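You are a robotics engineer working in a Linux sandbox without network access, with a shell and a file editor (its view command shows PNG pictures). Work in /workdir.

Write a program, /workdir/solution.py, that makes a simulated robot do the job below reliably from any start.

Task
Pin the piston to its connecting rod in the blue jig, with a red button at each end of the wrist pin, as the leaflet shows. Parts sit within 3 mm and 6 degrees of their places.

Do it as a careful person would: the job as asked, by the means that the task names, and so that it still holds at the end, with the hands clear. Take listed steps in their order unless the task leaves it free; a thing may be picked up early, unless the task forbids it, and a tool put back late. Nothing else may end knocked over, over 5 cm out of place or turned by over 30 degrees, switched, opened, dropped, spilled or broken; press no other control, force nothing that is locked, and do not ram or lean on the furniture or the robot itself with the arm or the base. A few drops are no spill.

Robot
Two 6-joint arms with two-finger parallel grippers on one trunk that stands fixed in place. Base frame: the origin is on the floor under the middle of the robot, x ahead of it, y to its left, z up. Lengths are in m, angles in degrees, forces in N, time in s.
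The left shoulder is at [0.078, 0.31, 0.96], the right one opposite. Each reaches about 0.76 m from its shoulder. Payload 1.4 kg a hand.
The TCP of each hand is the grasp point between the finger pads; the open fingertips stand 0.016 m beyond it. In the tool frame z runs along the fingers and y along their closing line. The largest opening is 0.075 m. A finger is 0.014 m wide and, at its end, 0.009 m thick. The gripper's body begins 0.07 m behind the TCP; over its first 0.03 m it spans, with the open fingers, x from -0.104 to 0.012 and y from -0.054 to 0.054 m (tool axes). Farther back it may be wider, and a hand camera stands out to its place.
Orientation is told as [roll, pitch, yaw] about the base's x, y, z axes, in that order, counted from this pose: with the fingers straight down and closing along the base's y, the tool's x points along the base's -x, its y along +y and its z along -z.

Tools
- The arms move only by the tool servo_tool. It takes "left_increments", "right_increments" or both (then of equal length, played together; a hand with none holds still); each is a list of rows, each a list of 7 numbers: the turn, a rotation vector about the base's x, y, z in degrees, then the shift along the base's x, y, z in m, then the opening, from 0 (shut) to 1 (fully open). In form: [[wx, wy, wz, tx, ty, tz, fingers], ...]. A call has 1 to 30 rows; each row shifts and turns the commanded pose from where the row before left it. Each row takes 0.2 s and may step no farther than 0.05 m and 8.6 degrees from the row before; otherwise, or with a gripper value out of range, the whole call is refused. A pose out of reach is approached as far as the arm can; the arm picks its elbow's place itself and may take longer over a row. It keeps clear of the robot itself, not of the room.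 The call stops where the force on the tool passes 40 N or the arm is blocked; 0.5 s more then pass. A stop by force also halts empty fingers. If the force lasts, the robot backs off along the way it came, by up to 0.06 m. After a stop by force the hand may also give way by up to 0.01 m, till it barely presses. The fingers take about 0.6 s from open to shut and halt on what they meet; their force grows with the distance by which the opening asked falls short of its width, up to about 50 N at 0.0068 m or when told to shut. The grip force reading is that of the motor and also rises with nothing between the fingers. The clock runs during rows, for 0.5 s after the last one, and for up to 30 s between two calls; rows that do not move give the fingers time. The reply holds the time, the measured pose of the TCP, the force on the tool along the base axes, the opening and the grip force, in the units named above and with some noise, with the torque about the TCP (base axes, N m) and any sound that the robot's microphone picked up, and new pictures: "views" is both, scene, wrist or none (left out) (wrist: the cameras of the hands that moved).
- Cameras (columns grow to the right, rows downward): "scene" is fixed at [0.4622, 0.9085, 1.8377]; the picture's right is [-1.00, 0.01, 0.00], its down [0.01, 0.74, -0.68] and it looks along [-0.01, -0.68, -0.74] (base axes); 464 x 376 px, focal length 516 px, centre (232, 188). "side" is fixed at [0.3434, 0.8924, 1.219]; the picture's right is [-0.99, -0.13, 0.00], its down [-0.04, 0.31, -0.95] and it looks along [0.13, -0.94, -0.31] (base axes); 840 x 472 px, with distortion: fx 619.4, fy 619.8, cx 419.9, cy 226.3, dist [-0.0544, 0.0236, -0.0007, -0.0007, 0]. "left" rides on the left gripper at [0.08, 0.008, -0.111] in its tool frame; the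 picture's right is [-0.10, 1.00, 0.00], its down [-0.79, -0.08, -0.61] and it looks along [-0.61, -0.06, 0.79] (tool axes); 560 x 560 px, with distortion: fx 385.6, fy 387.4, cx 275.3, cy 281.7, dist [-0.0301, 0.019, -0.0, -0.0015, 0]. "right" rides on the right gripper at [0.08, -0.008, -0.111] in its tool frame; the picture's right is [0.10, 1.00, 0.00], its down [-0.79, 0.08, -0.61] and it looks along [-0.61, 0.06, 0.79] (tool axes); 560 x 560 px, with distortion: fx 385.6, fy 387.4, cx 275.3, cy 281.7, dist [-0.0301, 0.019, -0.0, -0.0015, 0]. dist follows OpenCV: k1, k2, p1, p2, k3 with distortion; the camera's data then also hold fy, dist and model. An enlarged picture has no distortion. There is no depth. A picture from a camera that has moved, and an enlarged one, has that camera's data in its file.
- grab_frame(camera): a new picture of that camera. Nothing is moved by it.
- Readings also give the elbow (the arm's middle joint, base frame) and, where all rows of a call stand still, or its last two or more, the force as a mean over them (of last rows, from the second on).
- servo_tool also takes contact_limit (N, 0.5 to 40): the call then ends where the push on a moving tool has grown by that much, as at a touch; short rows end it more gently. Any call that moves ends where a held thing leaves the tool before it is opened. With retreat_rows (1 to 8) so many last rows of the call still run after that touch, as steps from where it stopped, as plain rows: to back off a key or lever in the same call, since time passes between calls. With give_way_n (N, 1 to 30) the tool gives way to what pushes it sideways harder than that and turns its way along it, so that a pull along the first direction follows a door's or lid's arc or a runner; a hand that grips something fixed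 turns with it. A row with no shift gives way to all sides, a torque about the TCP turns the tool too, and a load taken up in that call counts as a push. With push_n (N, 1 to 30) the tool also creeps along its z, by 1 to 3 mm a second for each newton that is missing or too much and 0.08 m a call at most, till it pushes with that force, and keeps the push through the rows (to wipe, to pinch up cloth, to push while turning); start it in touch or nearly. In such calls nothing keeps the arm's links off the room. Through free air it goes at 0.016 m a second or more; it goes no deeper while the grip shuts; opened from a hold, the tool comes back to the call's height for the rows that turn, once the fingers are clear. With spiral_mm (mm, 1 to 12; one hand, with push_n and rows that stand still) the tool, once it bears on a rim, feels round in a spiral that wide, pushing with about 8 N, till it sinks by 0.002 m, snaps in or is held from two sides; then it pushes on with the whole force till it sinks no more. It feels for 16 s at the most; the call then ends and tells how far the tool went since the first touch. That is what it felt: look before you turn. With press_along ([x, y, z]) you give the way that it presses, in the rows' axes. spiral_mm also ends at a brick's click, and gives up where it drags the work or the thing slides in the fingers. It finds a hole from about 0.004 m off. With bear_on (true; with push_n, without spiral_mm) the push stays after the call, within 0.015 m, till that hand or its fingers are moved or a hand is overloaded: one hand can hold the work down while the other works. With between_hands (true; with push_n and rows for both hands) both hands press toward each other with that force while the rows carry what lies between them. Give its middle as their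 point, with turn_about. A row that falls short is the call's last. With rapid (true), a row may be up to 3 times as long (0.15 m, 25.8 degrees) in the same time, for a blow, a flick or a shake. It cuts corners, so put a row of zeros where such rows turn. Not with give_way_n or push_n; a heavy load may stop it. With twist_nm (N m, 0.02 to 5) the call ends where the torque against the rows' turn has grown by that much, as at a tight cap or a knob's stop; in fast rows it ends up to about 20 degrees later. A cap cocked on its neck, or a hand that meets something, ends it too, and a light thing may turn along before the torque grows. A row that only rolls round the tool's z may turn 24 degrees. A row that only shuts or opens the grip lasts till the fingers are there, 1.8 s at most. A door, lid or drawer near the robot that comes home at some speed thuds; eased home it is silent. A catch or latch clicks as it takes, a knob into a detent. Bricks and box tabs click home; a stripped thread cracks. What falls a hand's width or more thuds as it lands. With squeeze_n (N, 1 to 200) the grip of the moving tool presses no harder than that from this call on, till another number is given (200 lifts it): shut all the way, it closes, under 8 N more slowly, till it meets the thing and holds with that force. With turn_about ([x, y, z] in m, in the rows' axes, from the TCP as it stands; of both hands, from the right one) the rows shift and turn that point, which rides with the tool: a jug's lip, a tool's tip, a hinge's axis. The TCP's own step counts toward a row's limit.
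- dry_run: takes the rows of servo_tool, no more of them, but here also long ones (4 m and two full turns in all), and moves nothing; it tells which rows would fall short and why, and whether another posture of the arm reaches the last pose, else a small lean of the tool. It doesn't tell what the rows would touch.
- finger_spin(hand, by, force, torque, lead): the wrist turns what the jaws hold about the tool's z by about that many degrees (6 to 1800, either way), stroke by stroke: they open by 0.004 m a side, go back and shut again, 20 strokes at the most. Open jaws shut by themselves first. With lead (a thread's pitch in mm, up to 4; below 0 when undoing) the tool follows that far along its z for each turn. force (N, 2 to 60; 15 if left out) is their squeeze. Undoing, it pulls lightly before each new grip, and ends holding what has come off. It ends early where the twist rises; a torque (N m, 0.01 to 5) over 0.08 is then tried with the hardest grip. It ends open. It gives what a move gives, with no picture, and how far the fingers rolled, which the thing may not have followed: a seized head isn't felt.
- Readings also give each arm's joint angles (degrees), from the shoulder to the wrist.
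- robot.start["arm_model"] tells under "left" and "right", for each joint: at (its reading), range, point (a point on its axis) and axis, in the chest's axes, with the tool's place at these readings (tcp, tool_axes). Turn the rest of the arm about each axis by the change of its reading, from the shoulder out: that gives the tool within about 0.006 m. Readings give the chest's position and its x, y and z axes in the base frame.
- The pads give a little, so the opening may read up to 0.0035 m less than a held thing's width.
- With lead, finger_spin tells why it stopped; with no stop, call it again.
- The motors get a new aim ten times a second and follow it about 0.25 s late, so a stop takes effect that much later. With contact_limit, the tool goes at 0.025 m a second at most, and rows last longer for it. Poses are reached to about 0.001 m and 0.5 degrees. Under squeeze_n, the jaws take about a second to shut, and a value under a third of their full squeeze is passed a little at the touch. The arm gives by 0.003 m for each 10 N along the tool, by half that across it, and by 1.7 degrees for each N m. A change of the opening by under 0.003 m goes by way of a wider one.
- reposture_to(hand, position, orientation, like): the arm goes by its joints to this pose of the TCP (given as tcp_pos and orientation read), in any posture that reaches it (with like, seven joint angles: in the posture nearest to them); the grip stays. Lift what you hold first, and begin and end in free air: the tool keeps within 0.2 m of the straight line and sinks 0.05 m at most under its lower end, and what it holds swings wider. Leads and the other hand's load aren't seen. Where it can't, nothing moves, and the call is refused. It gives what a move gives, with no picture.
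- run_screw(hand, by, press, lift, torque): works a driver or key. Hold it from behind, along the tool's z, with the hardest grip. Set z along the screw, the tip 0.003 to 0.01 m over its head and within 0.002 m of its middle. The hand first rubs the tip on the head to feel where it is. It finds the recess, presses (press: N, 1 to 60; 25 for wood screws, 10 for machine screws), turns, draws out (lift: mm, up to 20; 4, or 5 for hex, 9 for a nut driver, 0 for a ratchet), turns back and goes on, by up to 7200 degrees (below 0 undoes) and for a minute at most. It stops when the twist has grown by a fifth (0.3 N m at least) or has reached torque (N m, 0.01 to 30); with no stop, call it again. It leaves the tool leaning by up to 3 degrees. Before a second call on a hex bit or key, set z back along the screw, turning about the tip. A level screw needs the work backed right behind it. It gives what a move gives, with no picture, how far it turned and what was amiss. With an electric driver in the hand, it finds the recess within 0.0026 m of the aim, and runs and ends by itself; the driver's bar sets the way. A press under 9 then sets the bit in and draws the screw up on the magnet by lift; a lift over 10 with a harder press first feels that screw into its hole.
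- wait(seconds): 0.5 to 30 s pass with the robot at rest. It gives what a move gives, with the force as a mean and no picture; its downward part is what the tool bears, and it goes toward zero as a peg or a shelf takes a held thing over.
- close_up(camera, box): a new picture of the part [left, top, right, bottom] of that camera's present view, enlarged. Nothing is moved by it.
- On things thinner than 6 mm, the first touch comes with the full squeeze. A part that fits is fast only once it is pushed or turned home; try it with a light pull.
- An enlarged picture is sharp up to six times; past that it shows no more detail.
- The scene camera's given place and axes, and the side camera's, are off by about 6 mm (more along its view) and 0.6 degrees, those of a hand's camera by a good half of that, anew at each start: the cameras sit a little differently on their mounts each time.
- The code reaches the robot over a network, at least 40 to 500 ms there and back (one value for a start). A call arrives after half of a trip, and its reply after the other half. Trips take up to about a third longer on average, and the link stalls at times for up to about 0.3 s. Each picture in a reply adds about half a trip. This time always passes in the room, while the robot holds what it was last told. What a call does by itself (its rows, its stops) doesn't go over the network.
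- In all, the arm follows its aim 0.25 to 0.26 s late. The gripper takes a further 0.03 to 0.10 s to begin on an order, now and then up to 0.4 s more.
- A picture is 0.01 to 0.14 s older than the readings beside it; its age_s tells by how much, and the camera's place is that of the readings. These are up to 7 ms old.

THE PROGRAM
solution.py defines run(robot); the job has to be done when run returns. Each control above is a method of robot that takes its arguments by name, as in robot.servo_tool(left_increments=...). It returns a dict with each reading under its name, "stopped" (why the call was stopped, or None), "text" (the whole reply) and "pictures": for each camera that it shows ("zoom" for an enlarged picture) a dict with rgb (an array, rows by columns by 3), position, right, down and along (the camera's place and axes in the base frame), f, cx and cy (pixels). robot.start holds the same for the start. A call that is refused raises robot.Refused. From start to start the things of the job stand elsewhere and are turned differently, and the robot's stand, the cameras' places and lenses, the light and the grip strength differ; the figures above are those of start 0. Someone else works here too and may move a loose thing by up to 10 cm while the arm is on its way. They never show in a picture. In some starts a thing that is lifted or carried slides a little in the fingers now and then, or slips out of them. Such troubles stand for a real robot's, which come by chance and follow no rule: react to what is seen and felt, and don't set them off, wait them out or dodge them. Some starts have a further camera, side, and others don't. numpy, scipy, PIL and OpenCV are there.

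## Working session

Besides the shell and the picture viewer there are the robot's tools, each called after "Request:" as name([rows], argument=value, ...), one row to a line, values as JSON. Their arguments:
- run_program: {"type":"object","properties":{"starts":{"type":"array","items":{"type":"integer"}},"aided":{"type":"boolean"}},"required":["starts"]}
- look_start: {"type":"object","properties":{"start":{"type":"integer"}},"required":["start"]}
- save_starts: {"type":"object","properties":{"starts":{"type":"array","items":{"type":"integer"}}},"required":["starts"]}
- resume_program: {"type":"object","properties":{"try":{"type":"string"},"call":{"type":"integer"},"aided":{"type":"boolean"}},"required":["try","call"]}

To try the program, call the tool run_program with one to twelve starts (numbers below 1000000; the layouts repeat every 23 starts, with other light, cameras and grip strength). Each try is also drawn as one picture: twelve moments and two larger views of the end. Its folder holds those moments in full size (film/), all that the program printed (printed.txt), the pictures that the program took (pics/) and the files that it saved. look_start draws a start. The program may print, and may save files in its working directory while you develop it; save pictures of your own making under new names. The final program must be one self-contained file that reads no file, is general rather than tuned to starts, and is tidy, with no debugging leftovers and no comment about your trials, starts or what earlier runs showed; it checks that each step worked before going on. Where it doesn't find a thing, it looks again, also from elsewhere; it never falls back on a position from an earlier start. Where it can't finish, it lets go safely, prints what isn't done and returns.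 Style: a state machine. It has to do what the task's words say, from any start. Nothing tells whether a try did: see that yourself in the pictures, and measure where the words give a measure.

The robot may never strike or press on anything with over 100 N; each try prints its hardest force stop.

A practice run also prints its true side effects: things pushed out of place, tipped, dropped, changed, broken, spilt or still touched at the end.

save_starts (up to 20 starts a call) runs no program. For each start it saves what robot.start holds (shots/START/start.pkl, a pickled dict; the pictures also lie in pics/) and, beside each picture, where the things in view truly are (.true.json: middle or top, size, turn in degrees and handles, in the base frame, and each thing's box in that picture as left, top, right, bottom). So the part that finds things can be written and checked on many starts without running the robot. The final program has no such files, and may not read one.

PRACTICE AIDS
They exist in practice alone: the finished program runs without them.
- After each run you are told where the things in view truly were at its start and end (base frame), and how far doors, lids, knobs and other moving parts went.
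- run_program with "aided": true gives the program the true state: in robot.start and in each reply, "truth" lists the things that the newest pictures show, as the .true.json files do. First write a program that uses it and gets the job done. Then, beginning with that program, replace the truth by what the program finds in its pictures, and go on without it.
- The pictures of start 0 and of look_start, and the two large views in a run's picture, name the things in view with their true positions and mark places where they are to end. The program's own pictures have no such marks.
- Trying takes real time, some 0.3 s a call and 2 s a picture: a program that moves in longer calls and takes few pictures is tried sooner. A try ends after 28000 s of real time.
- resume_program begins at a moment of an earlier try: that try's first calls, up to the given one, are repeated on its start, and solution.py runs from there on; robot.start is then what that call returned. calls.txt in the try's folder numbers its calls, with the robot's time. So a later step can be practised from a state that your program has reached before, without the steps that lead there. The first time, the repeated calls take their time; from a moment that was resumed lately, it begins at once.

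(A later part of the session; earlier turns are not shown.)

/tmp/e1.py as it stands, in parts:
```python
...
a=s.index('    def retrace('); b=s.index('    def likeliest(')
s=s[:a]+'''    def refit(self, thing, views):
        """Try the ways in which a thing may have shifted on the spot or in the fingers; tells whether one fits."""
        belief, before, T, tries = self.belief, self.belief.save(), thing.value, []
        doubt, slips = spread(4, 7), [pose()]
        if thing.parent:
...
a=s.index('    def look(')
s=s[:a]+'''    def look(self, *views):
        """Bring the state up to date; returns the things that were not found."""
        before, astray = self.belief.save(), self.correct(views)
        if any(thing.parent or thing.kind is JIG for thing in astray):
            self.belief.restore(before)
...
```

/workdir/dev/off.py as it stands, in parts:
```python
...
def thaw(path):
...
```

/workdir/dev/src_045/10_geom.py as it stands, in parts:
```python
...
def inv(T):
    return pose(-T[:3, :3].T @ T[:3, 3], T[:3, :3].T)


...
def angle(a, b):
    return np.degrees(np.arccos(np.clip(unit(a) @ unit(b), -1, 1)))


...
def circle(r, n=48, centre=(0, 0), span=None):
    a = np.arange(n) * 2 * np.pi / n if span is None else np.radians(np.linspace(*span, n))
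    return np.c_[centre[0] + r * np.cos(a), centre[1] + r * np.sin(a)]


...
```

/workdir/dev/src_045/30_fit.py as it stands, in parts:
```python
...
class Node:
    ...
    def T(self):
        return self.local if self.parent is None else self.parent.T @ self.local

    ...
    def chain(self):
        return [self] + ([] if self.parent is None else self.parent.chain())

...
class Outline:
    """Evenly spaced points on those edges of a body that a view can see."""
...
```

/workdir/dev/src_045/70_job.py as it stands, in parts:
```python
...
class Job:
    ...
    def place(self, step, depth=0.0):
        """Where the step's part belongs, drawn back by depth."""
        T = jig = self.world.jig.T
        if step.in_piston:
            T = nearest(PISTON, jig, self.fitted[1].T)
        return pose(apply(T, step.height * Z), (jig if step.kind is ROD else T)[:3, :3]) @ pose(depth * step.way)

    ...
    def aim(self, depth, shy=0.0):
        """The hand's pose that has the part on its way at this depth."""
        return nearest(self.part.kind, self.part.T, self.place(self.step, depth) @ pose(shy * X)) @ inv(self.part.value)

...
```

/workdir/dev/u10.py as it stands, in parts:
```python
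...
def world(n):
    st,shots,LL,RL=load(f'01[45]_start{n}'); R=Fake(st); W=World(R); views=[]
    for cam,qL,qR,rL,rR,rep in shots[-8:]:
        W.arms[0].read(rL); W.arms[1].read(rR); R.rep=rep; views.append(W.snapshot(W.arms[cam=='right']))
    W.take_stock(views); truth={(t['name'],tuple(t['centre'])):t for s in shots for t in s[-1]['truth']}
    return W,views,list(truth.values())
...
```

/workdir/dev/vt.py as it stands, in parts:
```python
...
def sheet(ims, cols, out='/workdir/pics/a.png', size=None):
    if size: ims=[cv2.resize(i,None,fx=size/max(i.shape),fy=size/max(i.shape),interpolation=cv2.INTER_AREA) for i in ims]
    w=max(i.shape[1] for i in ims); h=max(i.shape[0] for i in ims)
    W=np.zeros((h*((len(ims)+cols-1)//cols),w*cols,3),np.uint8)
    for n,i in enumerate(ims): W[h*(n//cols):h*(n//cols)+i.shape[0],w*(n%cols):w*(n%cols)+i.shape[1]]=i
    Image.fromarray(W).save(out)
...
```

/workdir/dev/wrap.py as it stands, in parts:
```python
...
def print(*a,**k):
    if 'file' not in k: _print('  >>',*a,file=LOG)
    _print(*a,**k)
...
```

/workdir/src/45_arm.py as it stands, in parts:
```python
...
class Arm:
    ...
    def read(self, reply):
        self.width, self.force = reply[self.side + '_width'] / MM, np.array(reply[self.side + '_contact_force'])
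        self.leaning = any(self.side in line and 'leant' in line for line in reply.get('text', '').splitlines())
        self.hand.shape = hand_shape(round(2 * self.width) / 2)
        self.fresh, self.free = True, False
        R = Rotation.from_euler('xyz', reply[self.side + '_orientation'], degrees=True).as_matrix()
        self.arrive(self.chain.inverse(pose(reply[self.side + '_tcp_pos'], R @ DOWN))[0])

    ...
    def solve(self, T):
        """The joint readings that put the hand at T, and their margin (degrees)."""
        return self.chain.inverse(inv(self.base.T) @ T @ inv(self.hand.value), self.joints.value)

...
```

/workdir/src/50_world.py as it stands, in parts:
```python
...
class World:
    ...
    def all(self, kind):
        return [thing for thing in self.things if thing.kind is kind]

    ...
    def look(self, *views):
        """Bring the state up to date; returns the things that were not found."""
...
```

```bash
cd /workdir; cat dev/lg.sh; W=190 dev/lg.sh 046_start244 198 222; export OMP_NUM_THREADS=1; cat > dev/g5.py <<'E'
exec(open('/workdir/dev/off.py').read())
for p in sys.argv[1:]:
    job,_=thaw(p); a=job.arm; st=job.step
    print(p,'q',np.degrees(a.q).round(0),'off',np.degrees(a.joints.value).round(1),'limits',np.degrees(a.chain.limits).round(0).tolist())
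    if job.leg:
        twin=inv(job.place(st,st.release))@job.leg[3]
        for d in (st.release,st.mouth,st.mouth+.012,st.mouth+.016,st.mouth+.041):
            q,m=a.solve(job.place(st,d)@twin@inv(job.part.value)); print('  planned',round(d*1e3),np.degrees(q).round(0),round(float(m),1))
    for d in (st.release,st.mouth,st.mouth+.012,st.mouth+.016,st.mouth+.041):
        q,m=a.solve(job.aim(d)); print('  aim',round(d*1e3),np.degrees(q).round(0),round(float(m),1))
E
timeout 200 python3 dev/g5.py runs/046_start244/cp_199.pkl runs/046_start244/cp_211.pkl runs/046_start244/cp_214.pkl runs/046_start244/cp_220.pkl
```

```text
#!/bin/bash
# lg.sh RUN from to : compact log between call numbers
awk -v a=${2:-0} -v b=${3:-9999} '{ if (match($0,/#[0-9]+/)) n=substr($0,RSTART+1,RLENGTH-1)+0; if (n>=a && n<=b) print }' /workdir/runs/$1*/log.txt | sed -E 's/ bias \[[^]]*\]//; s/\[ +/[/g; s/ +/ /g; s/\. / /g; s/\.\]/]/g; s/-0 /0 /g' | cut -c1-${W:-170}
 move #198 l want [0 0 50] left [0.8 1.4 0.1] 0.3d F [1 -0.3 -1.1] w22.5
== carry #198 t=707 cpu=190 step 3
 look #199 0.5s str0.75/0.1 pin0.78/0.8 
 route 0.9s l w22 (0.38 0.07 lean 32 to -114)->(0.61 0.13 lean 34 to -28)
== present #199 t=707 cpu=192 step 3
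 way l 2.6s to (0.61 0.13 lean 34 to -28) n5 lack 5
 way l 4.6s to (0.61 0.13 lean 34 to -28) n5 lack 5
 move #205 l want [229.8 59.5 112.3] left [5.6 1.5 0 ] 0.6d F [1.1 -1 -1.6] w22.2
 way r 0.3s to (0.51 -0.05 lean 48 to 60) n1 lack 0
 move #207 r want [269.8 283.3 -36.3] left [1 0.7 1.1] 0.2d F [-1.2 -0.6 -0.8] w74.6
 look #209 1.9s jig0.70/0.3 str0.77/0.2 rod0.78/1.0 pis0.74/1.2 cra0.71/1.0 pin0.72/1.4 
 look #211 3.6s rod0.83/0.3 pis0.78/1.2 pin0.75/1.1 
 offset depth 124.5 (mouth 82) aside [0.5 -6.2 0 ] tilt 3.8
 >> Setback: the left arm cannot reach its aim.
== recover #211 t=762 cpu=199 step 3
 offset depth 123.9 (mouth 82) aside [1.7 -6.2 0 ] tilt 3.9
 move #213 l want [-5.1 2.7 19.1] left [-0.5 0.7 0.1] 0.2d F [0.6 -0.3 -1.5] w22.2
== carry #213 t=775 cpu=199 step 3
 look #214 0.9s jig0.70/0.2 rod0.79/0.6 pis0.75/0.3 pin0.77/0.8 
 route 2.0s l w22 (0.60 0.13 lean 34 to -28)->(0.61 0.13 lean 32 to -14)
== present #214 t=775 cpu=200 step 3
 way l 0.6s to (0.61 0.13 lean 32 to -14) n1 lack 2
 move #215 l want [7.4 -0.8 -19.6] left [1.3 -0.8 1.2] 0.5d F [0.8 -1.3 -1.5] w22.2
 way r 0.1s to (0.51 -0.05 lean 48 to 60) n1 lack 0
 move #216 r want [2.1 2.1 0.3] left [-1.6 -0.2 0.8] 0.2d F [1.3 0.3 0 ] w74.6
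 look #218 4.2s jig0.68/0.2 str0.78/0.2 rod0.79/0.9 pis0.73/1.3 cra0.73/1.0 pin0.74/1.4 
 look #220 6.7s rod0.83/0.4 pis0.77/1.3 pin0.80/1.4 
 offset depth 121.7 (mouth 82) aside [-2.6 -7.6 0 ] tilt 1.5
 >> Setback: the left arm cannot reach its aim.
== recover #220 t=789 cpu=204 step 3
 offset depth 116.6 (mouth 82) aside [-3.4 -7.6 0 ] tilt 1.1
 move #222 l want [0 0 0] left [1.3 -0.8 6.4] 0.4d F [4.8 -2 -1 ] w22.2
== carry #222 t=801 cpu=204 step 3
runs/046_start244/cp_199.pkl q [ 27.  32.  96.  51.  57. -86.] off [ 0.5  0.   0.1 -2.   1.2 -0.2] limits [[-148.0, 173.0], [-88.0, 118.0], [2.0, 175.0], [-88.0, 88.0], [2.0, 178.0], [-118.0, 118.0]]
  planned 42 [ 16.  53.  56.  39.  82. -11.] 14.3
  planned 82 [ 16.  53.  47.  48.  82. -11.] 8.6
  planned 94 [ 16.  54.  44.  51.  82. -11.] 6.7
  planned 98 [ 16.  54.  42.  52.  82. -11.] 6.0
  planned 123 [ 16.  57.  31.  60.  82. -11.] 1.4
  aim 42 [  10.   76.   14.  101.   55. -106.] -42.1
  aim 82 [  10.   73.   14.  104.   55. -106.] -47.0
  aim 94 [  10.   72.   14.  105.   55. -106.] -48.7
  aim 98 [  10.   71.   14.  106.   55. -106.] -49.3
  aim 123 [  10.   69.   14.  108.   55. -106.] -53.2
runs/046_start244/cp_211.pkl q [ 16.  57.  32.  60.  82. -10.] off [ 0.4  0.1  0.1 -1.8  1.2 -0.1] limits [[-148.0, 173.0], [-88.0, 118.0], [2.0, 175.0], [-88.0, 88.0], [2.0, 178.0], [-118.0, 118.0]]
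  planned 42 [ 16.  64.  36.  53.  83. -11.] 3.0
  planned 82 [ 16.  71.  14.  68.  83. -11.] -2.4
  planned 94 [ 16.  69.  14.  70.  83. -11.] -4.3
  planned 98 [ 16.  69.  14.  70.  83. -11.] -5.0
  planned 123 [ 16.  66.  14.  72.  83. -11.] -9.3
  aim 42 [ 16.  64.  36.  52.  83. -11.] 3.1
  aim 82 [ 16.  71.  14.  68.  83. -11.] -2.3
  aim 94 [ 16.  69.  14.  69.  83. -11.] -4.1
  aim 98 [ 16.  69.  14.  70.  83. -11.] -4.8
  aim 123 [ 16.  66.  14.  72.  83. -11.] -9.1
runs/046_start244/cp_214.pkl q [ 16.  56.  29.  63.  82. -10.] off [ 0.4  0.1  0.1 -1.8  1.2 -0.1] limits [[-148.0, 173.0], [-88.0, 118.0], [2.0, 175.0], [-88.0, 88.0], [2.0, 178.0], [-118.0, 118.0]]
  planned 42 [17. 57. 49. 44. 91.  3.] 9.5
  planned 82 [17. 58. 38. 54. 91.  3.] 4.0
  planned 94 [17. 59. 33. 58. 91.  3.] 2.0
  planned 98 [17. 60. 31. 59. 91.  3.] 1.4
  planned 123 [17. 66. 14. 71. 91.  3.] -3.1
  aim 42 [ 16.  58.  47.  45.  82. -11.] 8.8
  aim 82 [ 16.  59.  36.  55.  82. -11.] 3.3
  aim 94 [ 16.  60.  31.  59.  82. -11.] 1.3
  aim 98 [ 16.  61.  29.  61.  82. -11.] 0.7
  aim 123 [ 16.  66.  14.  71.  82. -11.] -3.8
runs/046_start244/cp_220.pkl q [17. 63. 20. 68. 91.  3.] off [ 0.3  0.1  0.2 -1.8  1.1 -0.2] limits [[-148.0, 173.0], [-88.0, 118.0], [2.0, 175.0], [-88.0, 88.0], [2.0, 178.0], [-118.0, 118.0]]
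  planned 42 [17. 63. 38. 51. 92.  4.] 3.9
  planned 82 [17. 70. 14. 68. 92.  4.] -1.5
  planned 94 [17. 69. 14. 69. 92.  4.] -3.4
  planned 98 [17. 69. 14. 70. 92.  4.] -4.0
  planned 123 [17. 66. 14. 72. 92.  4.] -8.4
  aim 42 [17. 62. 39. 51. 91.  3.] 4.3
  aim 82 [17. 68. 19. 65. 91.  3.] -1.1
  aim 94 [17. 69. 14. 69. 91.  3.] -3.0
  aim 98 [17. 69. 14. 70. 91.  3.] -3.7
  aim 123 [17. 66. 14. 72. 91.  3.] -8.0
```

```bash
cd /workdir; grep -c "cannot reach" runs/04[0-6]*/log.txt runs/03[5-9]*/log.txt | grep -v ":0"; for d in runs/044_start2{07,08,21,23,28} runs/046_start2{73,51,32,30,44,31,34,39,50}; do echo "--- $d"; awk '/== fetch.*step 3/{f=1} f&&/route/{print} f&&/offset/{print; if(++n>=2) exit}' $d/log.txt | cut -c1-150; done; diff dev/src_038/60_plan.py src/60_plan.py
```

```text
runs/046_start231/log.txt:5
runs/046_start234/log.txt:1
runs/046_start239/log.txt:4
runs/046_start244/log.txt:3
runs/046_start250/log.txt:2
--- runs/044_start207
  route 0.9s l w23 (0.46 0.02 lean 45 to -108)->(0.61 0.04 lean 45 to -44)
  route 0.8s l w22 (0.46 0.01 lean 44 to -109)->(0.61 0.04 lean 51 to -58)
    offset depth 123.9 (mouth 82) aside [-1.6 -4.3  0. ] tilt 7.3
    offset depth 94.5 (mouth 82) aside [-1.5 -0.7  0. ] tilt 0.0
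--- runs/044_start208
  route 1.1s l w23 (0.51 0.07 lean 35 to -83)->(0.61 0.12 lean 35 to -31)
    offset depth 20.0 (mouth 82) aside [ 51.1 -89.5   0. ] tilt 2.5
  route 1.2s l w23 (0.51 0.08 lean 35 to -75)->(0.61 0.12 lean 35 to -31)
  route 1.2s l w22 (0.51 0.07 lean 34 to -74)->(0.60 0.12 lean 35 to -30)
    offset depth 123.1 (mouth 82) aside [ 1.7 -0.8  0. ] tilt 3.3
--- runs/044_start221
  route 0.7s l w23 (0.38 0.08 lean 45 to -106)->(0.61 0.13 lean 45 to -45)
  route 1.3s l w22 (0.38 0.07 lean 38 to -105)->(0.61 0.12 lean 40 to -29)
    offset depth 126.1 (mouth 82) aside [ 1.1 -5.6  0. ] tilt 1.7
    offset depth 92.9 (mouth 82) aside [0.4 0.2 0. ] tilt 0.3
--- runs/044_start223
  route 1.0s l w23 (0.47 0.05 lean 45 to -110)->(0.59 0.07 lean 45 to -46)
  route 1.1s l w22 (0.46 0.05 lean 42 to -109)->(0.59 0.07 lean 49 to -45)
    offset depth 125.8 (mouth 82) aside [-4.6 -0.1  0. ] tilt 6.9
    offset depth 92.3 (mouth 82) aside [ 0.2 -0.7  0. ] tilt 0.6
--- runs/044_start228
  route 0.8s l w23 (0.52 0.08 lean 45 to -73)->(0.61 0.12 lean 45 to -31)
  route 2.1s l w22 (0.52 0.08 lean 41 to -73)->(0.61 0.12 lean 43 to -45)
    offset depth 123.4 (mouth 82) aside [ 1.7 -0.9  0. ] tilt 1.6
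    offset depth 92.9 (mouth 82) aside [-0.3  0.6  0. ] tilt 0.1
--- runs/046_start273
  route 1.0s l w23 (0.38 0.17 lean 35 to -106)->(0.59 0.17 lean 35 to -45)
  route 0.9s l w22 (0.38 0.16 lean 34 to -106)->(0.59 0.17 lean 34 to -45)
    offset depth 130.2 (mouth 82) aside [-2.6 -2.9  0. ] tilt 0.6
    offset depth 89.3 (mouth 82) aside [-1.8  0.1  0. ] tilt 0.4
--- runs/046_start251
  route 1.2s l w23 (0.52 0.09 lean 45 to -81)->(0.61 0.12 lean 45 to -45)
  route 2.0s l w22 (0.52 0.08 lean 43 to -81)->(0.61 0.11 lean 46 to 15)
    offset depth 121.5 (mouth 82) aside [1.5 0.2 0. ] tilt 2.5
    offset depth 93.4 (mouth 82) aside [1.8 1.5 0. ] tilt 0.5
--- runs/046_start232
  route 1.8s l w23 (0.56 0.14 lean 45 to -78)->(0.61 0.04 lean 45 to -43)
  route 0.8s l w22 (0.56 0.14 lean 43 to -77)->(0.61 0.04 lean 45 to -42)
    offset depth 123.2 (mouth 82) aside [ 2.2 -0.7  0. ] tilt 0.8
    offset depth 93.1 (mouth 82) aside [0.1 0.8 0. ] tilt 0.8
--- runs/046_start230
  route 2.9s l w23 (0.46 0.02 lean 45 to -102)->(0.61 0.04 lean 45 to -45)
  route 0.9s l w22 (0.46 0.01 lean 38 to -101)->(0.61 0.03 lean 40 to -29)
    offset depth 124.9 (mouth 82) aside [-0.  -2.1  0. ] tilt 3.0
    offset depth 92.0 (mouth 82) aside [0.2 0.1 0. ] tilt 4.3
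--- runs/046_start244
  route 2.5s l w23 (0.38 0.08 lean 35 to -114)->(0.61 0.13 lean 35 to -29)
  route 0.9s l w22 (0.38 0.07 lean 32 to -114)->(0.61 0.13 lean 34 to -28)
    offset depth 124.5 (mouth 82) aside [ 0.5 -6.2  0. ] tilt 3.8
    offset depth 123.9 (mouth 82) aside [ 1.7 -6.2  0. ] tilt 3.9
--- runs/046_start231
  route 1.1s l w23 (0.51 0.07 lean 35 to -74)->(0.61 0.12 lean 35 to -31)
  route 0.8s l w22 (0.51 0.07 lean 33 to -73)->(0.61 0.12 lean 35 to -30)
    offset depth 121.2 (mouth 82) aside [-1.  -0.1  0. ] tilt 4.4
    offset depth 120.2 (mouth 82) aside [-2.5 -0.6  0. ] tilt 4.3
--- runs/046_start234
  route 2.1s l w23 (0.39 0.11 lean 35 to -116)->(0.60 0.07 lean 35 to -30)
  route 1.4s l w23 (0.38 0.01 lean 28 to -137)->(0.60 0.07 lean 35 to -30)
  route 0.8s l w22 (0.38 0.02 lean 33 to -130)->(0.60 0.07 lean 33 to -28)
    offset depth 129.3 (mouth 82) aside [ -3.9 -11.9   0. ] tilt 1.6
    offset depth 120.8 (mouth 82) aside [ -1.9 -11.3   0. ] tilt 0.5
--- runs/046_start239
  route 4.2s l w23 (0.39 -0.03 lean 45 to -126)->(0.61 0.03 lean 45 to -30)
  route 0.8s l w22 (0.38 -0.04 lean 39 to -126)->(0.61 0.03 lean 44 to -30)
    offset depth 119.0 (mouth 82) aside [3.3 1.7 0. ] tilt 9.3
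    offset depth 121.0 (mouth 82) aside [1.9 2.4 0. ] tilt 9.4
--- runs/046_start250
  route 1.5s l w23 (0.38 0.17 lean 35 to -99)->(0.59 0.18 lean 35 to -45)
  route 0.9s l w22 (0.38 0.17 lean 33 to -98)->(0.59 0.18 lean 35 to -43)
    offset depth 72.7 (mouth 82) aside [  15.7 -203.2    0. ] tilt 1.8
  route 17.1s r w23 (0.45 0.13 lean 29 to 74 back)->(0.42 -0.20 lean 0 to -0 back) | r w23 (0.42 -0.20 lean 25 to -90 back)->(0.59 0.17 lean 65 to 44)
  route 18.2s r w23 (0.44 0.13 lean 29 to 77)->(0.38 -0.37 lean 0 to 45 back) | r w23 (0.38 -0.33 lean 25 to -90 back)->(0.59 0.17 lean 65 to 44)
  route 3.1s l w23 (0.44 0.14 lean 44 to -17)->(0.59 0.17 lean 45 to 44 back)
  route 14.9s r w23 (0.49 0.12 lean 29 to 78)->(0.40 -0.02 lean 0 to -15) | l w23 (0.40 -0.02 lean 25 to 30 back)->(0.59 0.18 lean 64 to -46)
  route 14.7s r w22 (0.48 0.12 lean 29 to 76)->(0.40 -0.02 lean 1 to -115 back) | l w23 (0.40 -0.02 lean 25 to 30 back)->(0.59 0.18 lean 65 to -61)
  route 3.0s l w23 (0.40 -0.02 lean 26 to 28 back)->(0.59 0.18 lean 65 to -46)
  route 7.3s l w23 (0.48 0.05 lean 5 to -2 back)->(0.41 -0.03 lean 0 to 15) | l w23 (0.43 0.01 lean 25 to -120 back)->(0.59 0.18 lean 65 to -31)
  route 3.5s l w22 (0.48 0.05 lean 3 to -73)->(0.41 -0.03 lean 0 to 62) | l w23 (0.43 0.01 lean 25 to -120 back)->(0.59 0.18 lean 65 to -31)
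  route 1.7s l w23 (0.43 0.02 lean 24 to -123 back)->(0.59 0.18 lean 65 to -31)
  route 0.9s l w22 (0.42 0.02 lean 25 to -124 back)->(0.59 0.18 lean 63 to -16)
    offset depth 122.7 (mouth 82) aside [0.2 7.9 0. ] tilt 6.9
46c46
<          + fan((149.2, -42, 4.5), X, 7, 49.6, range(0, 61, 10), 3) + fan((149.2, 42, 4.5), X, 7, 49.6, range(0, -61, -10), 3)}
---
>          + [grip for g in (1, -1) for grip in fan((149.2, -42 * g, 4.5), X, 7, 49.6, g * np.array([0, 10, 20, 30, 35, 40, 50]), 3)]}
139,140c139,141
<         if kind is ROD:  # its eye is hard to place when the hand's camera looks along it from behind
<             costs[1] += 15 * (hands[..., 0, 2] < -0.57)
---
>         if kind is ROD:  # its eye is hard to watch for a camera that looks along it from behind, or past an arm that reaches across
>             across = np.array([(arm.chain.points[0] - goal[:3, 3]) @ goal[:3, 0] < 0 for arm in arms])
>             costs[1] += 15 * (hands[..., 0, 2] < -0.57) + 10 * across[:, None, None]
160c161,164
<                 costs[visit] += self.cramp(arms[a], thing, poses[stop] @ hands[g, k], width, shifts)
---
>                 T = poses[stop] @ hands[g, k]
>                 q = arms[a].solve(T)[0]
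>                 sag = arms[a].sag(q, arms[a].give(q, kind.weight * Z, apply(inv(hands[g, k]), kind.balance)))
>                 costs[visit] += self.cramp(arms[a], thing, T, width, shifts) + 6 * ramp(sag, 0.048, 0.064) ** 2
224c228
<         spots = np.array(list(itertools.product(yaws(360, 15), (22, 32, 44, 58), (0.24, 0.29, 0.36, 0.45))))
---
>         spots = np.array(list(itertools.product(yaws(360, 15), (22, 32, 44, 58), (0.24, 0.29, 0.36, 0.45, 0.55))))
```

```bash
cd /workdir; W=170 dev/lg.sh 046_start239 185 215 | head -50; ls runs/046_start239/v*.jpg | tr '\n' ' ' | sed 's#runs/046_start239/##g' | cut -c1-1500
```

```text
 look #186 2.1s jig0.75/1.0 str0.76/0.2 pis0.73/1.0 but0.74/1.0 rod0.66/1.3 
 look #188 1.3s jig0.76/0.8 pis0.77/1.0 but0.70/0.8 rod0.71/1.3 
 offset depth 52.8 (mouth 36) aside [0 -5.4 21 ] tilt 1.5
 move #189 r want [5.7 4.2 -22.6] left [-3.6 1 -5.2] 0.8d F [-3.4 -0.7 -3.5] w51.2
 look #191 2.5s jig0.77/0.9 pis0.77/1.0 but0.71/0.8 rod0.75/1.3 
 offset depth 49.4 (mouth 36) aside [0 3 2.4] tilt 3.9
 move #193 r want [-3.8 1 -5.3] left [-1.6 -0.8 0.4] 0.3d F [0 -0.8 -3.4] w51.2
 look #195 1.7s jig0.77/0.9 pis0.77/1.0 but0.73/0.8 rod0.75/1.2 
 offset depth 47.0 (mouth 36) aside [0 0.3 -0.7] tilt 0.4
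== slide #195 t=713 cpu=195 step 2
 move #196 r want [-0.3 5.6 0.9] left [-0.5 2 1.3] 0.2d F [4.2 1.1 -3.1] w51.2
 look #198 4.3s jig0.77/0.9 pis0.78/1.0 but0.74/0.8 rod0.75/1.2 
 offset depth 42.5 (mouth 36) aside [0 0.9 -1 ] tilt 0.2
 move #199 r want [-0.7 1 0.5] left [0.4 0.5 0.3] 0.3d F [3.7 1.2 -4.7] w51.2
 look #201 2.0s jig0.77/0.9 pis0.77/1.0 but0.75/0.8 rod0.75/1.2 
 offset depth 42.6 (mouth 36) aside [0 -0.7 -0.9] tilt 0.2
 move #202 r want [0.8 1.1 0.3] left [-0.6 1.8 0 ] 0.1d F [2.2 0 -5.4] w51.2
 look #204 1.6s jig0.77/0.9 pis0.78/1.0 but0.74/0.8 rod0.75/1.1 
 offset depth 41.2 (mouth 36) aside [0 -0.8 -0.4] tilt 0.1
 move #205 r want [0.8 -0.2 0.3] left [0 0.2 0.2] 0.2d F [-5.7 -1.5 -5.5] w51.2
 look #207 3.5s jig0.77/0.9 pis0.79/1.0 but0.75/0.8 rod0.75/1.1 
 offset depth 40.7 (mouth 36) aside [0 -0.4 -0.2] tilt 0.1
 move #208 r want [0.3 -0.7 0.3] left [-0.6 0.5 0.3] 0.1d F [4.4 1.1 -3.7] w51.2
 look #210 2.6s jig0.77/0.9 pis0.78/1.0 but0.75/0.8 rod0.75/1.1 
 offset depth 40.3 (mouth 36) aside [0 -0.6 -0.1] tilt 0.2
 move #211 r want [0.3 14.4 0.3] left [-1.3 0.1 0.1] 0.2d F [-7 -2 -4.4] w51.2
 look #213 3.0s jig0.78/0.9 pis0.77/1.0 but0.76/0.9 rod0.76/1.1 
 offset depth 27.9 (mouth 36) aside [0 0.6 -0.3] tilt 0.1
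 move #214 r want [-0.5 1.9 0.7] left [-0.5 0.4 0 ] 0.3d F [1.9 0.9 -4.7] w51.2
v038_0s.jpg v038_1s.jpg v038_2s.jpg v038_3s.jpg v038_4s.jpg v038_5s.jpg v038_6s.jpg v038_7s.jpg v038_8s.jpg v038_9s.jpg v042_0.jpg v044_0.jpg v046_0.jpg v050_0.jpg v057_0.jpg v057_1.jpg v059_0.jpg v059_1.jpg v062_0.jpg v062_1.jpg v065_0.jpg v065_1.jpg v068_0.jpg v068_1.jpg v071_0.jpg v071_1.jpg v074_0.jpg v074_1.jpg v077_0.jpg v077_1.jpg v082_0.jpg v082_1.jpg v088_0.jpg v091_0.jpg v093_0.jpg v097_0.jpg v105_0.jpg v105_1.jpg v107_0.jpg v107_1.jpg v110_0.jpg v110_1.jpg v113_0.jpg v113_1.jpg v116_0.jpg v116_1.jpg v119_0.jpg v119_1.jpg v122_0.jpg v122_1.jpg v127_0.jpg v127_1.jpg v129_0.jpg v168_0s.jpg v168_1s.jpg v168_2s.jpg v168_3s.jpg v168_4s.jpg v168_5s.jpg v168_6s.jpg v168_7s.jpg v168_8s.jpg v168_9s.jpg v171_0.jpg v173_0.jpg v175_0.jpg v179_0.jpg v186_0.jpg v186_1.jpg v188_0.jpg v188_1.jpg v191_0.jpg v191_1.jpg v195_0.jpg v195_1.jpg v198_0.jpg v198_1.jpg v201_0.jpg v201_1.jpg v204_0.jpg v204_1.jpg v207_0.jpg v207_1.jpg v210_0.jpg v210_1.jpg v213_0.jpg v213_1.jpg v216_0.jpg v216_1.jpg v219_0.jpg v219_1.jpg v222_0.jpg v222_1.jpg v225_0.jpg v225_1.jpg v230_0.jpg v230_1.jpg v237_0.jpg v240_0.jpg v242_0.jpg v244_0.jpg v246_0.jpg v249_0.jpg v260_0.jpg v260_1.jpg v262_0.jpg v262_1.jpg v265_0.jpg v270_0.jpg v272_0.jpg v278_0.jpg v281_0.jpg v283_0.jpg v285_0.jpg v287_0.jpg v289_0.jpg v292_0.jpg v298_0.jpg v298_1.jpg v300_0.jpg v300_1.jpg v303_0.jpg v312_0.jpg v314_0.jpg v320_0.jpg v322_0.jpg v324_0.jpg v326_0.jpg v329_0.jpg v331_0.jpg v334_0.jpg v340_0.jpg v340_1.jpg v342_0.jpg v342_1
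```

```bash
cd /workdir; export OMP_NUM_THREADS=1; W=170 dev/lg.sh 046_start239 231 266; cat > dev/g6.py <<'E'
exec(open('/workdir/dev/off.py').read())
# crops about the part with the estimate before (cyan) and after (green)
ims=[]
for p in sys.argv[1:]:
    job,views=thaw(p); W=job.world; part=job.part
    def ends(v):
        o=Outline(v,part,W.things,500); return o.pixels.copy()
    pre=[ends(v) for v in views]; t0=angle(part.T[:3,2]*np.sign(part.T[2,2]),Z); W.look(*views)
    print(p,'tilt %.1f -> %.1f'%(t0,angle(part.T[:3,2]*np.sign(part.T[2,2]),Z)),'p',(part.p*1e3).round(1),'axis',part.T[:3,2].round(3),'q %.2f'%part.quality)
    for v,pr in zip(views,pre):
        px=ends(v)
        if len(px)<8: continue
        c=(px.min(0)+px.max(0))/2; h=(px.max(0)-px.min(0)).max()*0.62; s=460/(2*h)
        M=np.array([[-s,0,230+s*c[0]],[0,-s,230+s*c[1]]]); im=cv2.warpAffine(v.rgb,M,(460,460),flags=cv2.INTER_CUBIC)
        for u in px@M[:,:2].T+M[:,2]: cv2.circle(im,np.rint(u).astype(int).tolist(),1,(0,255,0),-1)
        ims.append(im)
sheet(ims,3,'/workdir/pics/a.png')
E
timeout 300 python3 dev/g6.py runs/046_start239/lk_{237,240,242,246,249,262}.pkl
```

```text
 move #232 r want [-316.8 -203.9 160.9] left [0.8 -0.8 1.3] 0.4d F [-0.3 0.1 0.1] w74.7
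 way l 5.3s to (0.40 -0.01 lean 45 to -126) n5 lack 5
 move #236 l want [-132 -94.2 -86.5] left [-1 1.6 -0.6] 0.8d F [-0.3 0.2 -1.1] w38.7
 look #237 0.4s pin0.76/1.0 
 move #239 l want [-10.5 -11.7 -28.3] left [1.3 -0.6 -2 ] 0.3d F [5.8 -1.2 -1.1] w38.7
 look #240 0.7s pin0.77/1.0 
 move #241 l want [-4.3 -5.6 -17.2] left [1.1 -2.5 0.5] 0.3d F [0.5 -1 -0.2] w38.7
 look #242 0.7s str0.85/0.1 pin0.76/1.0 
 move #243 l want [-2.2 -2.9 0.2] left [3 -2.7 0.8] 0.2d F [-4.3 1.4 0.6] w38.7
 look #244 0.4s str0.82/0.1 pin0.79/1.0 
 move #245 l want [-1.1 -1.6 -1 ] left [3.9 -2.3 0 ] 0.3d F [-1 0.4 -0.7] w38.7
 look #246 0.5s str0.85/0.1 pin0.77/1.0 
 move #248 l want [0 0 50] left [2.2 1.1 -0.2] 0.2d F [-0.1 0.1 -1.3] w22.4
== carry #248 t=860 cpu=220 step 3
 look #249 0.4s pin0.78/0.8 
 route 0.8s l w22 (0.38 -0.04 lean 39 to -126)->(0.61 0.03 lean 44 to -30)
== present #249 t=860 cpu=221 step 3
 way l 1.3s to (0.61 0.03 lean 44 to -30) n5 lack 5
 way l 1.3s to (0.61 0.03 lean 44 to -30) n5 lack 5
 move #256 l want [233.4 64.4 104.7] left [0.2 -0.3 0.1] 0.4d F [1.7 -0.3 0 ] w22.3
 way r 0.1s to (0.47 -0.11 lean 48 to 45) n1 lack 0
 move #258 r want [235.4 221.1 -40.3] left [-1.7 0.3 0.7] 0.5d F [0 -0.3 0.1] w74.7
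 look #260 2.4s jig0.77/0.2 pis0.72/1.0 cra0.73/0.8 pin0.71/1.4 rod0.77/0.9 
 look #262 1.0s pis0.80/0.9 pin0.78/1.4 rod0.82/0.3 
 offset depth 119.0 (mouth 82) aside [3.3 1.7 0 ] tilt 9.3
 >> Setback: the left arm cannot reach its aim.
== recover #262 t=916 cpu=227 step 3
 offset depth 121.0 (mouth 82) aside [1.9 2.4 0 ] tilt 9.4
 move #264 l want [-6.4 3.6 18.6] left [-0.4 -1 -0.2] 0.1d F [1.4 -0.9 -1.5] w22.3
== carry #264 t=926 cpu=227 step 3
 look #265 0.6s jig0.74/0.1 pis0.82/0.1 pin0.70/0.8 rod0.80/0.4 
 route 1.8s l w22 (0.61 0.03 lean 43 to -29)->(0.42 -0.15 lean 35 to -75) | l w23 (0.42 -0.14 lean 45 to -90)->(0.61 0.03 lean 45 to -31)
== park #265 t=926 cpu=229 step 3
 way l 2.9s to (0.42 -0.15 lean 35 to -75) n5 lack 50
 way r 0.2s to (0.24 -0.33 lean 12 to -0) n1 lack 0
runs/046_start239/lk_237.pkl tilt 0.3 -> 2.1 p [382.8 -35.4 758.9] axis [-0.024 -0.027  0.999] q 0.76
runs/046_start239/lk_240.pkl tilt 2.1 -> 2.3 p [383.3 -36.  758.6] axis [-0.027 -0.029  0.999] q 0.77
runs/046_start239/lk_242.pkl tilt 2.3 -> 5.5 p [382.1 -38.  758.2] axis [-0.063 -0.072  0.995] q 0.76
runs/046_start239/lk_246.pkl tilt 6.5 -> 6.4 p [381.4 -38.2 757.3] axis [-0.069 -0.087  0.994] q 0.77
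runs/046_start239/lk_249.pkl tilt 6.4 -> 4.6 p [378.6 -39.4 811.1] axis [-0.058 -0.056  0.997] q 0.78
runs/046_start239/lk_262.pkl tilt 8.8 -> 9.4 p [616.2  24.4 912. ] axis [-0.146  0.072  0.987] q 0.78
```

View /workdir/pics/a.png

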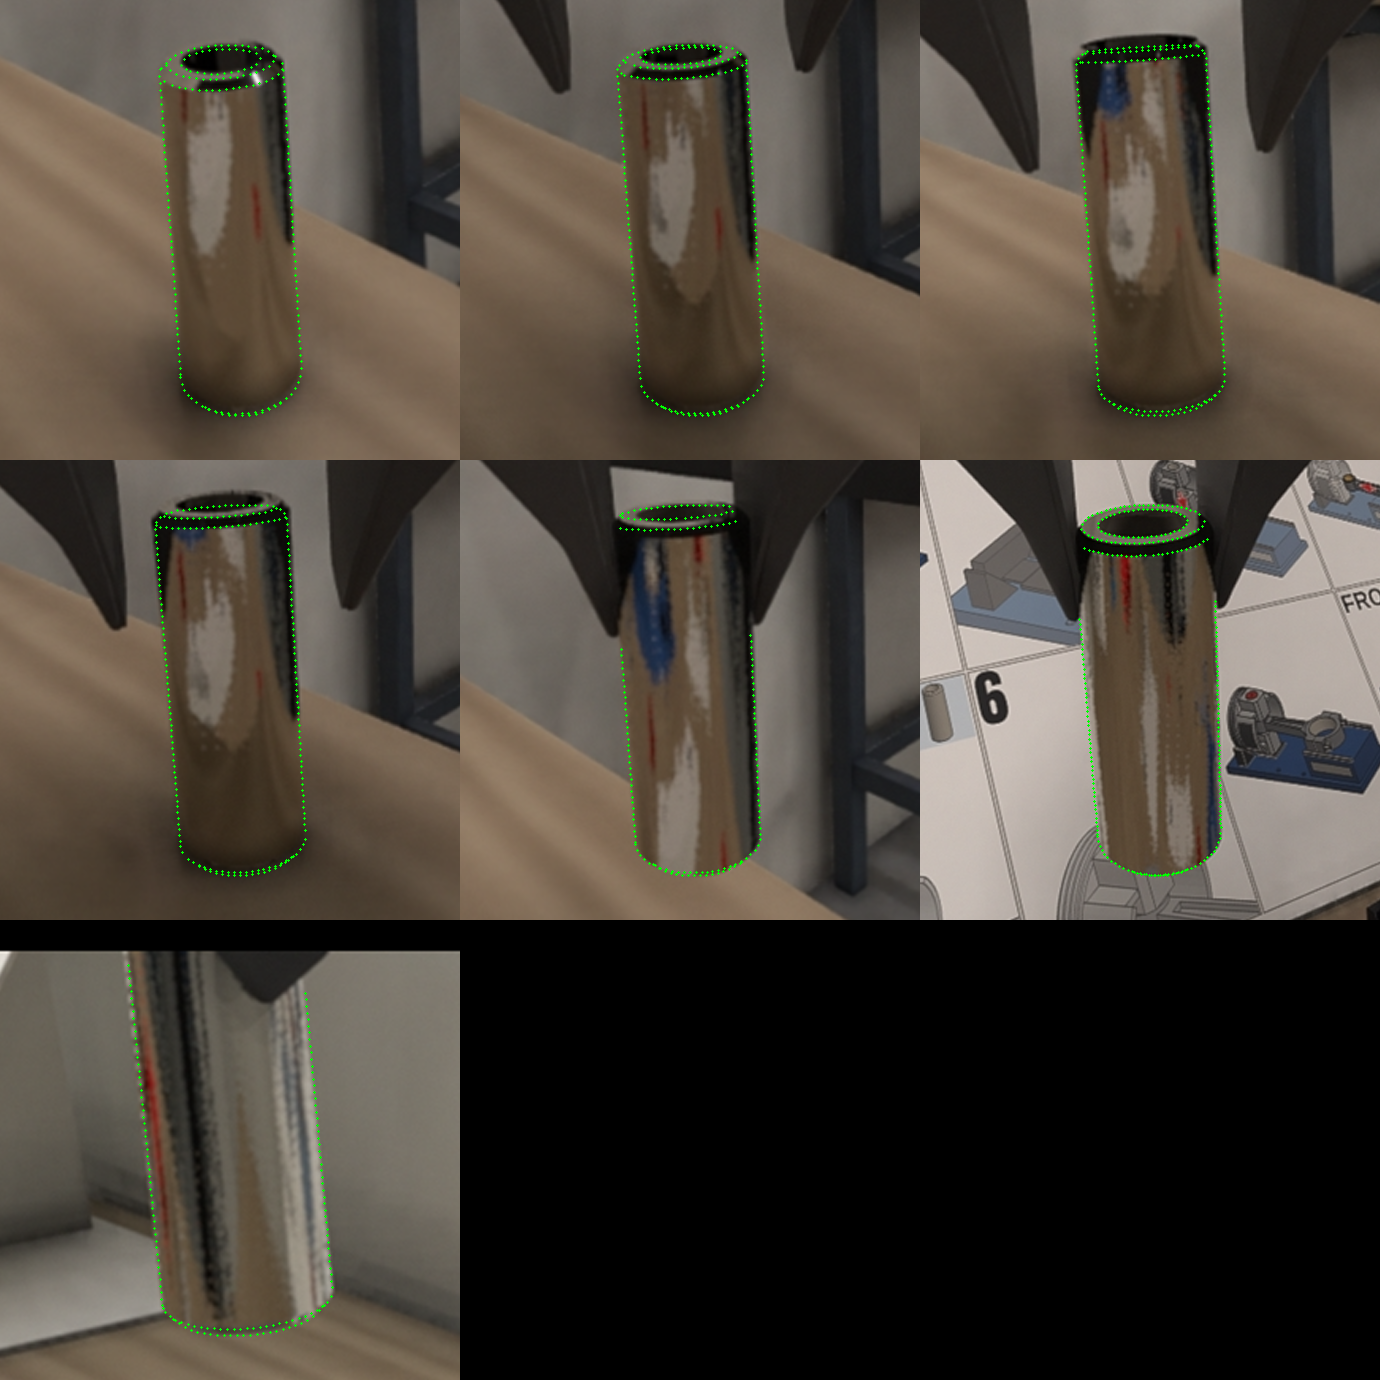

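```bash
cd /workdir; export OMP_NUM_THREADS=1; cat > dev/g7.py <<'E'
exec(open('/workdir/dev/off.py').read())
job,views=thaw('runs/046_start238/lk_202.pkl')
try: print(job.world.look(*views))
except Exception as e:
    import traceback; traceback.print_exc(limit=-3)
    tb=e.__traceback__
    while tb.tb_next and tb.tb_frame.f_code.co_name!='seed': tb=tb.tb_next
    s=tb.tb_frame.f_locals.get('stacked'); print(None if s is None else (s.shape,np.isfinite(s).all()))
E
timeout 100 python3 dev/g7.py 2>&1 | tail -12;  grep -E "^==|>>|!!|LOST|route|stock|TEXT" runs/046_start250/log.txt | cut -c1-230 | sed -E 's/ +/ /g' | awk '/step 2/{f=1} f' | head -90
```

```text
Traceback (most recent call last):
  File "/workdir/src/30_fit.py", line 314, in seed
    _, sizes, modes = np.linalg.svd(stacked, full_matrices=False)
                      ~~~~~~~~~~~~~^^^^^^^^^^^^^^^^^^^^^^^^^^^^^^
numpy.linalg.LinAlgError: SVD did not converge
((644, 96), np.True_)
== choose #248 t=930 cpu=205 step 2
== fetch #248 t=930 cpu=205 step 2
 route 1.3s r w25 (0.48 -0.18 lean 0 to -175 back)->(0.42 -0.12 lean 0 to 0 back) | r w50 (0.36 -0.17 lean 35 to -10)->(0.55 0.03 lean 35 to -0)
== carry #259 t=971 cpu=209 step 2
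 route 2.5s r w25 (0.48 -0.18 lean 1 to -117)->(0.42 -0.12 lean 0 to 73) | r w50 (0.36 -0.17 lean 35 to -10)->(0.55 0.03 lean 35 to -0)
== park #260 t=971 cpu=210 step 2
== fetch #272 t=1015 cpu=213 step 2
 route 1.7s r w50 (0.36 -0.16 lean 36 to -9)->(0.55 0.03 lean 35 to -0)
== carry #284 t=1059 cpu=216 step 2
 route 0.8s r w52 (0.36 -0.16 lean 35 to -10)->(0.55 0.02 lean 35 to -0)
== present #285 t=1059 cpu=217 step 2
== slide #299 t=1114 cpu=225 step 2
== centre #311 t=1142 cpu=233 step 2
== check #320 t=1166 cpu=236 step 2
== choose #322 t=1166 cpu=238 step 3
== fetch #322 t=1166 cpu=238 step 3
 route 1.5s l w23 (0.38 0.17 lean 35 to -99)->(0.59 0.18 lean 35 to -45)
== carry #335 t=1210 cpu=242 step 3
 route 0.9s l w22 (0.38 0.17 lean 33 to -98)->(0.59 0.18 lean 35 to -43)
== present #336 t=1210 cpu=248 step 3
 !! 340 stopped in row 20 (left hand): the held thing left the tool; the commanded pose is now the measured one None
 TEXT 340 heard: thud | stopped in row 20 (left hand): the held thing left the tool; the commanded pose is now the measured one
 >> Setback: the left arm was stopped: stopped in row 20 (left hand): the held thing left the tool; the commanded pose is now the measured one.
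== recover #341 t=1241 cpu=251 step 3
== survey #342 t=1243 cpu=251 step 3
 stock 30s jig [596.1 173.7 729.4] up0; strip [446.2 155.6 731.5] up1; rod [595.2 173.7 792.9] up0; piston [595.4 173.8 793.4] up0; cradle [448.1 300.7 730.2] up0; button [595.5 173.9 753.7] up0; button [411.3 256.2 741.4] up31; 
== choose #378 t=1378 cpu=283 step 3
== fetch #378 t=1378 cpu=283 step 3
 route 17.1s r w23 (0.45 0.13 lean 29 to 74 back)->(0.42 -0.20 lean 0 to -0 back) | r w23 (0.42 -0.20 lean 25 to -90 back)->(0.59 0.17 lean 65 to 44)
 >> Setback: the right arm has met something.
== recover #386 t=1438 cpu=302 step 3
== choose #387 t=1443 cpu=302 step 3
== fetch #387 t=1443 cpu=302 step 3
 route 18.2s r w23 (0.44 0.13 lean 29 to 77)->(0.38 -0.37 lean 0 to 45 back) | r w23 (0.38 -0.33 lean 25 to -90 back)->(0.59 0.17 lean 65 to 44)
 >> Setback: the fingers missed the pin.
== recover #400 t=1496 cpu=321 step 3
== choose #401 t=1502 cpu=321 step 3
== fetch #401 t=1502 cpu=321 step 3
 route 3.1s l w23 (0.44 0.14 lean 44 to -17)->(0.59 0.17 lean 45 to 44 back)
 !! 411 stopped in row 13 (left hand): the force on the tool passed its limit at 40 N (the readings are from after the stop); the commanded pose is now the measured one None
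 TEXT 411 stopped in row 13 (left hand): the force on the tool passed its limit at 40 N (the readings are from after the stop); the commanded pose is now the measured one
 >> Setback: the left arm was stopped: stopped in row 13 (left hand): the force on the tool passed its limit at 40 N (the readings are from after the stop); the commanded pose is now the measured one.
== recover #412 t=1550 cpu=327 step 3
== choose #413 t=1556 cpu=327 step 3
== fetch #413 t=1556 cpu=327 step 3
 route 14.9s r w23 (0.49 0.12 lean 29 to 78)->(0.40 -0.02 lean 0 to -15) | l w23 (0.40 -0.02 lean 25 to 30 back)->(0.59 0.18 lean 64 to -46)
== carry #425 t=1626 cpu=347 step 3
 route 14.7s r w22 (0.48 0.12 lean 29 to 76)->(0.40 -0.02 lean 1 to -115 back) | l w23 (0.40 -0.02 lean 25 to 30 back)->(0.59 0.18 lean 65 to -61)
== park #426 t=1626 cpu=362 step 3
== fetch #442 t=1709 cpu=368 step 3
 route 3.0s l w23 (0.40 -0.02 lean 26 to 28 back)->(0.59 0.18 lean 65 to -46)
 look #449 2.6s str0.86/0.1 pin0.09/1.0 LOST ['pin']
 >> Setback: the pin is not where it was expected.
== recover #449 t=1744 cpu=375 step 3
== survey #450 t=1753 cpu=375 step 3
 stock 62s jig [596.2 173.1 729.2] up0; strip [445.9 155.3 731.5] up1; rod [594.8 173.3 792.9] up0; piston [594.8 173.1 793.6] up1; cradle [448.3 300.6 730. ] up0; button [595.4 173.3 753.7] up0; button [411.2 256.4 741.9] up31; 
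== choose #487 t=1888 cpu=438 step 3
== fetch #487 t=1888 cpu=438 step 3
 route 7.3s l w23 (0.48 0.05 lean 5 to -2 back)->(0.41 -0.03 lean 0 to 15) | l w23 (0.43 0.01 lean 25 to -120 back)->(0.59 0.18 lean 65 to -31)
== carry #499 t=1960 cpu=448 step 3
 route 3.5s l w22 (0.48 0.05 lean 3 to -73)->(0.41 -0.03 lean 0 to 62) | l w23 (0.43 0.01 lean 25 to -120 back)->(0.59 0.18 lean 65 to -31)
== park #500 t=1960 cpu=452 step 3
== fetch #515 t=2029 cpu=457 step 3
 route 1.7s l w23 (0.43 0.02 lean 24 to -123 back)->(0.59 0.18 lean 65 to -31)
== carry #529 t=2088 cpu=462 step 3
 route 0.9s l w22 (0.42 0.02 lean 25 to -124 back)->(0.59 0.18 lean 63 to -16)
== present #530 t=2088 cpu=464 step 3
== enter #544 t=2147 cpu=470 step 3
== lower #556 t=2171 cpu=476 step 3
== check #565 t=2197 cpu=479 step 3
== choose #567 t=2197 cpu=482 step 4
== fetch #567 t=2197 cpu=482 step 4
 route 2.1s l w23 (0.41 0.25 lean 5 to -113)->(0.59 0.18 lean 35 to -31)
== carry #577 t=2240 cpu=486 step 4
 route 1.7s l w22 (0.41 0.25 lean 6 to -114)->(0.59 0.17 lean 35 to 15)
== present #578 t=2240 cpu=489 step 4
== enter #591 t=2285 cpu=495 step 4
== lower #600 t=2306 cpu=500 step 4
== check #603 t=2319 cpu=500 step 4
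== push #605 t=2319 cpu=502 step 4
== check #617 t=2357 cpu=504 step 4
== choose #619 t=2357 cpu=506 step 5
== finish #619 t=2357 cpu=506 step 5
== report #623 t=2384 cpu=506 step 5
 >> The piston is pinned to its rod, with a button at each end.
```

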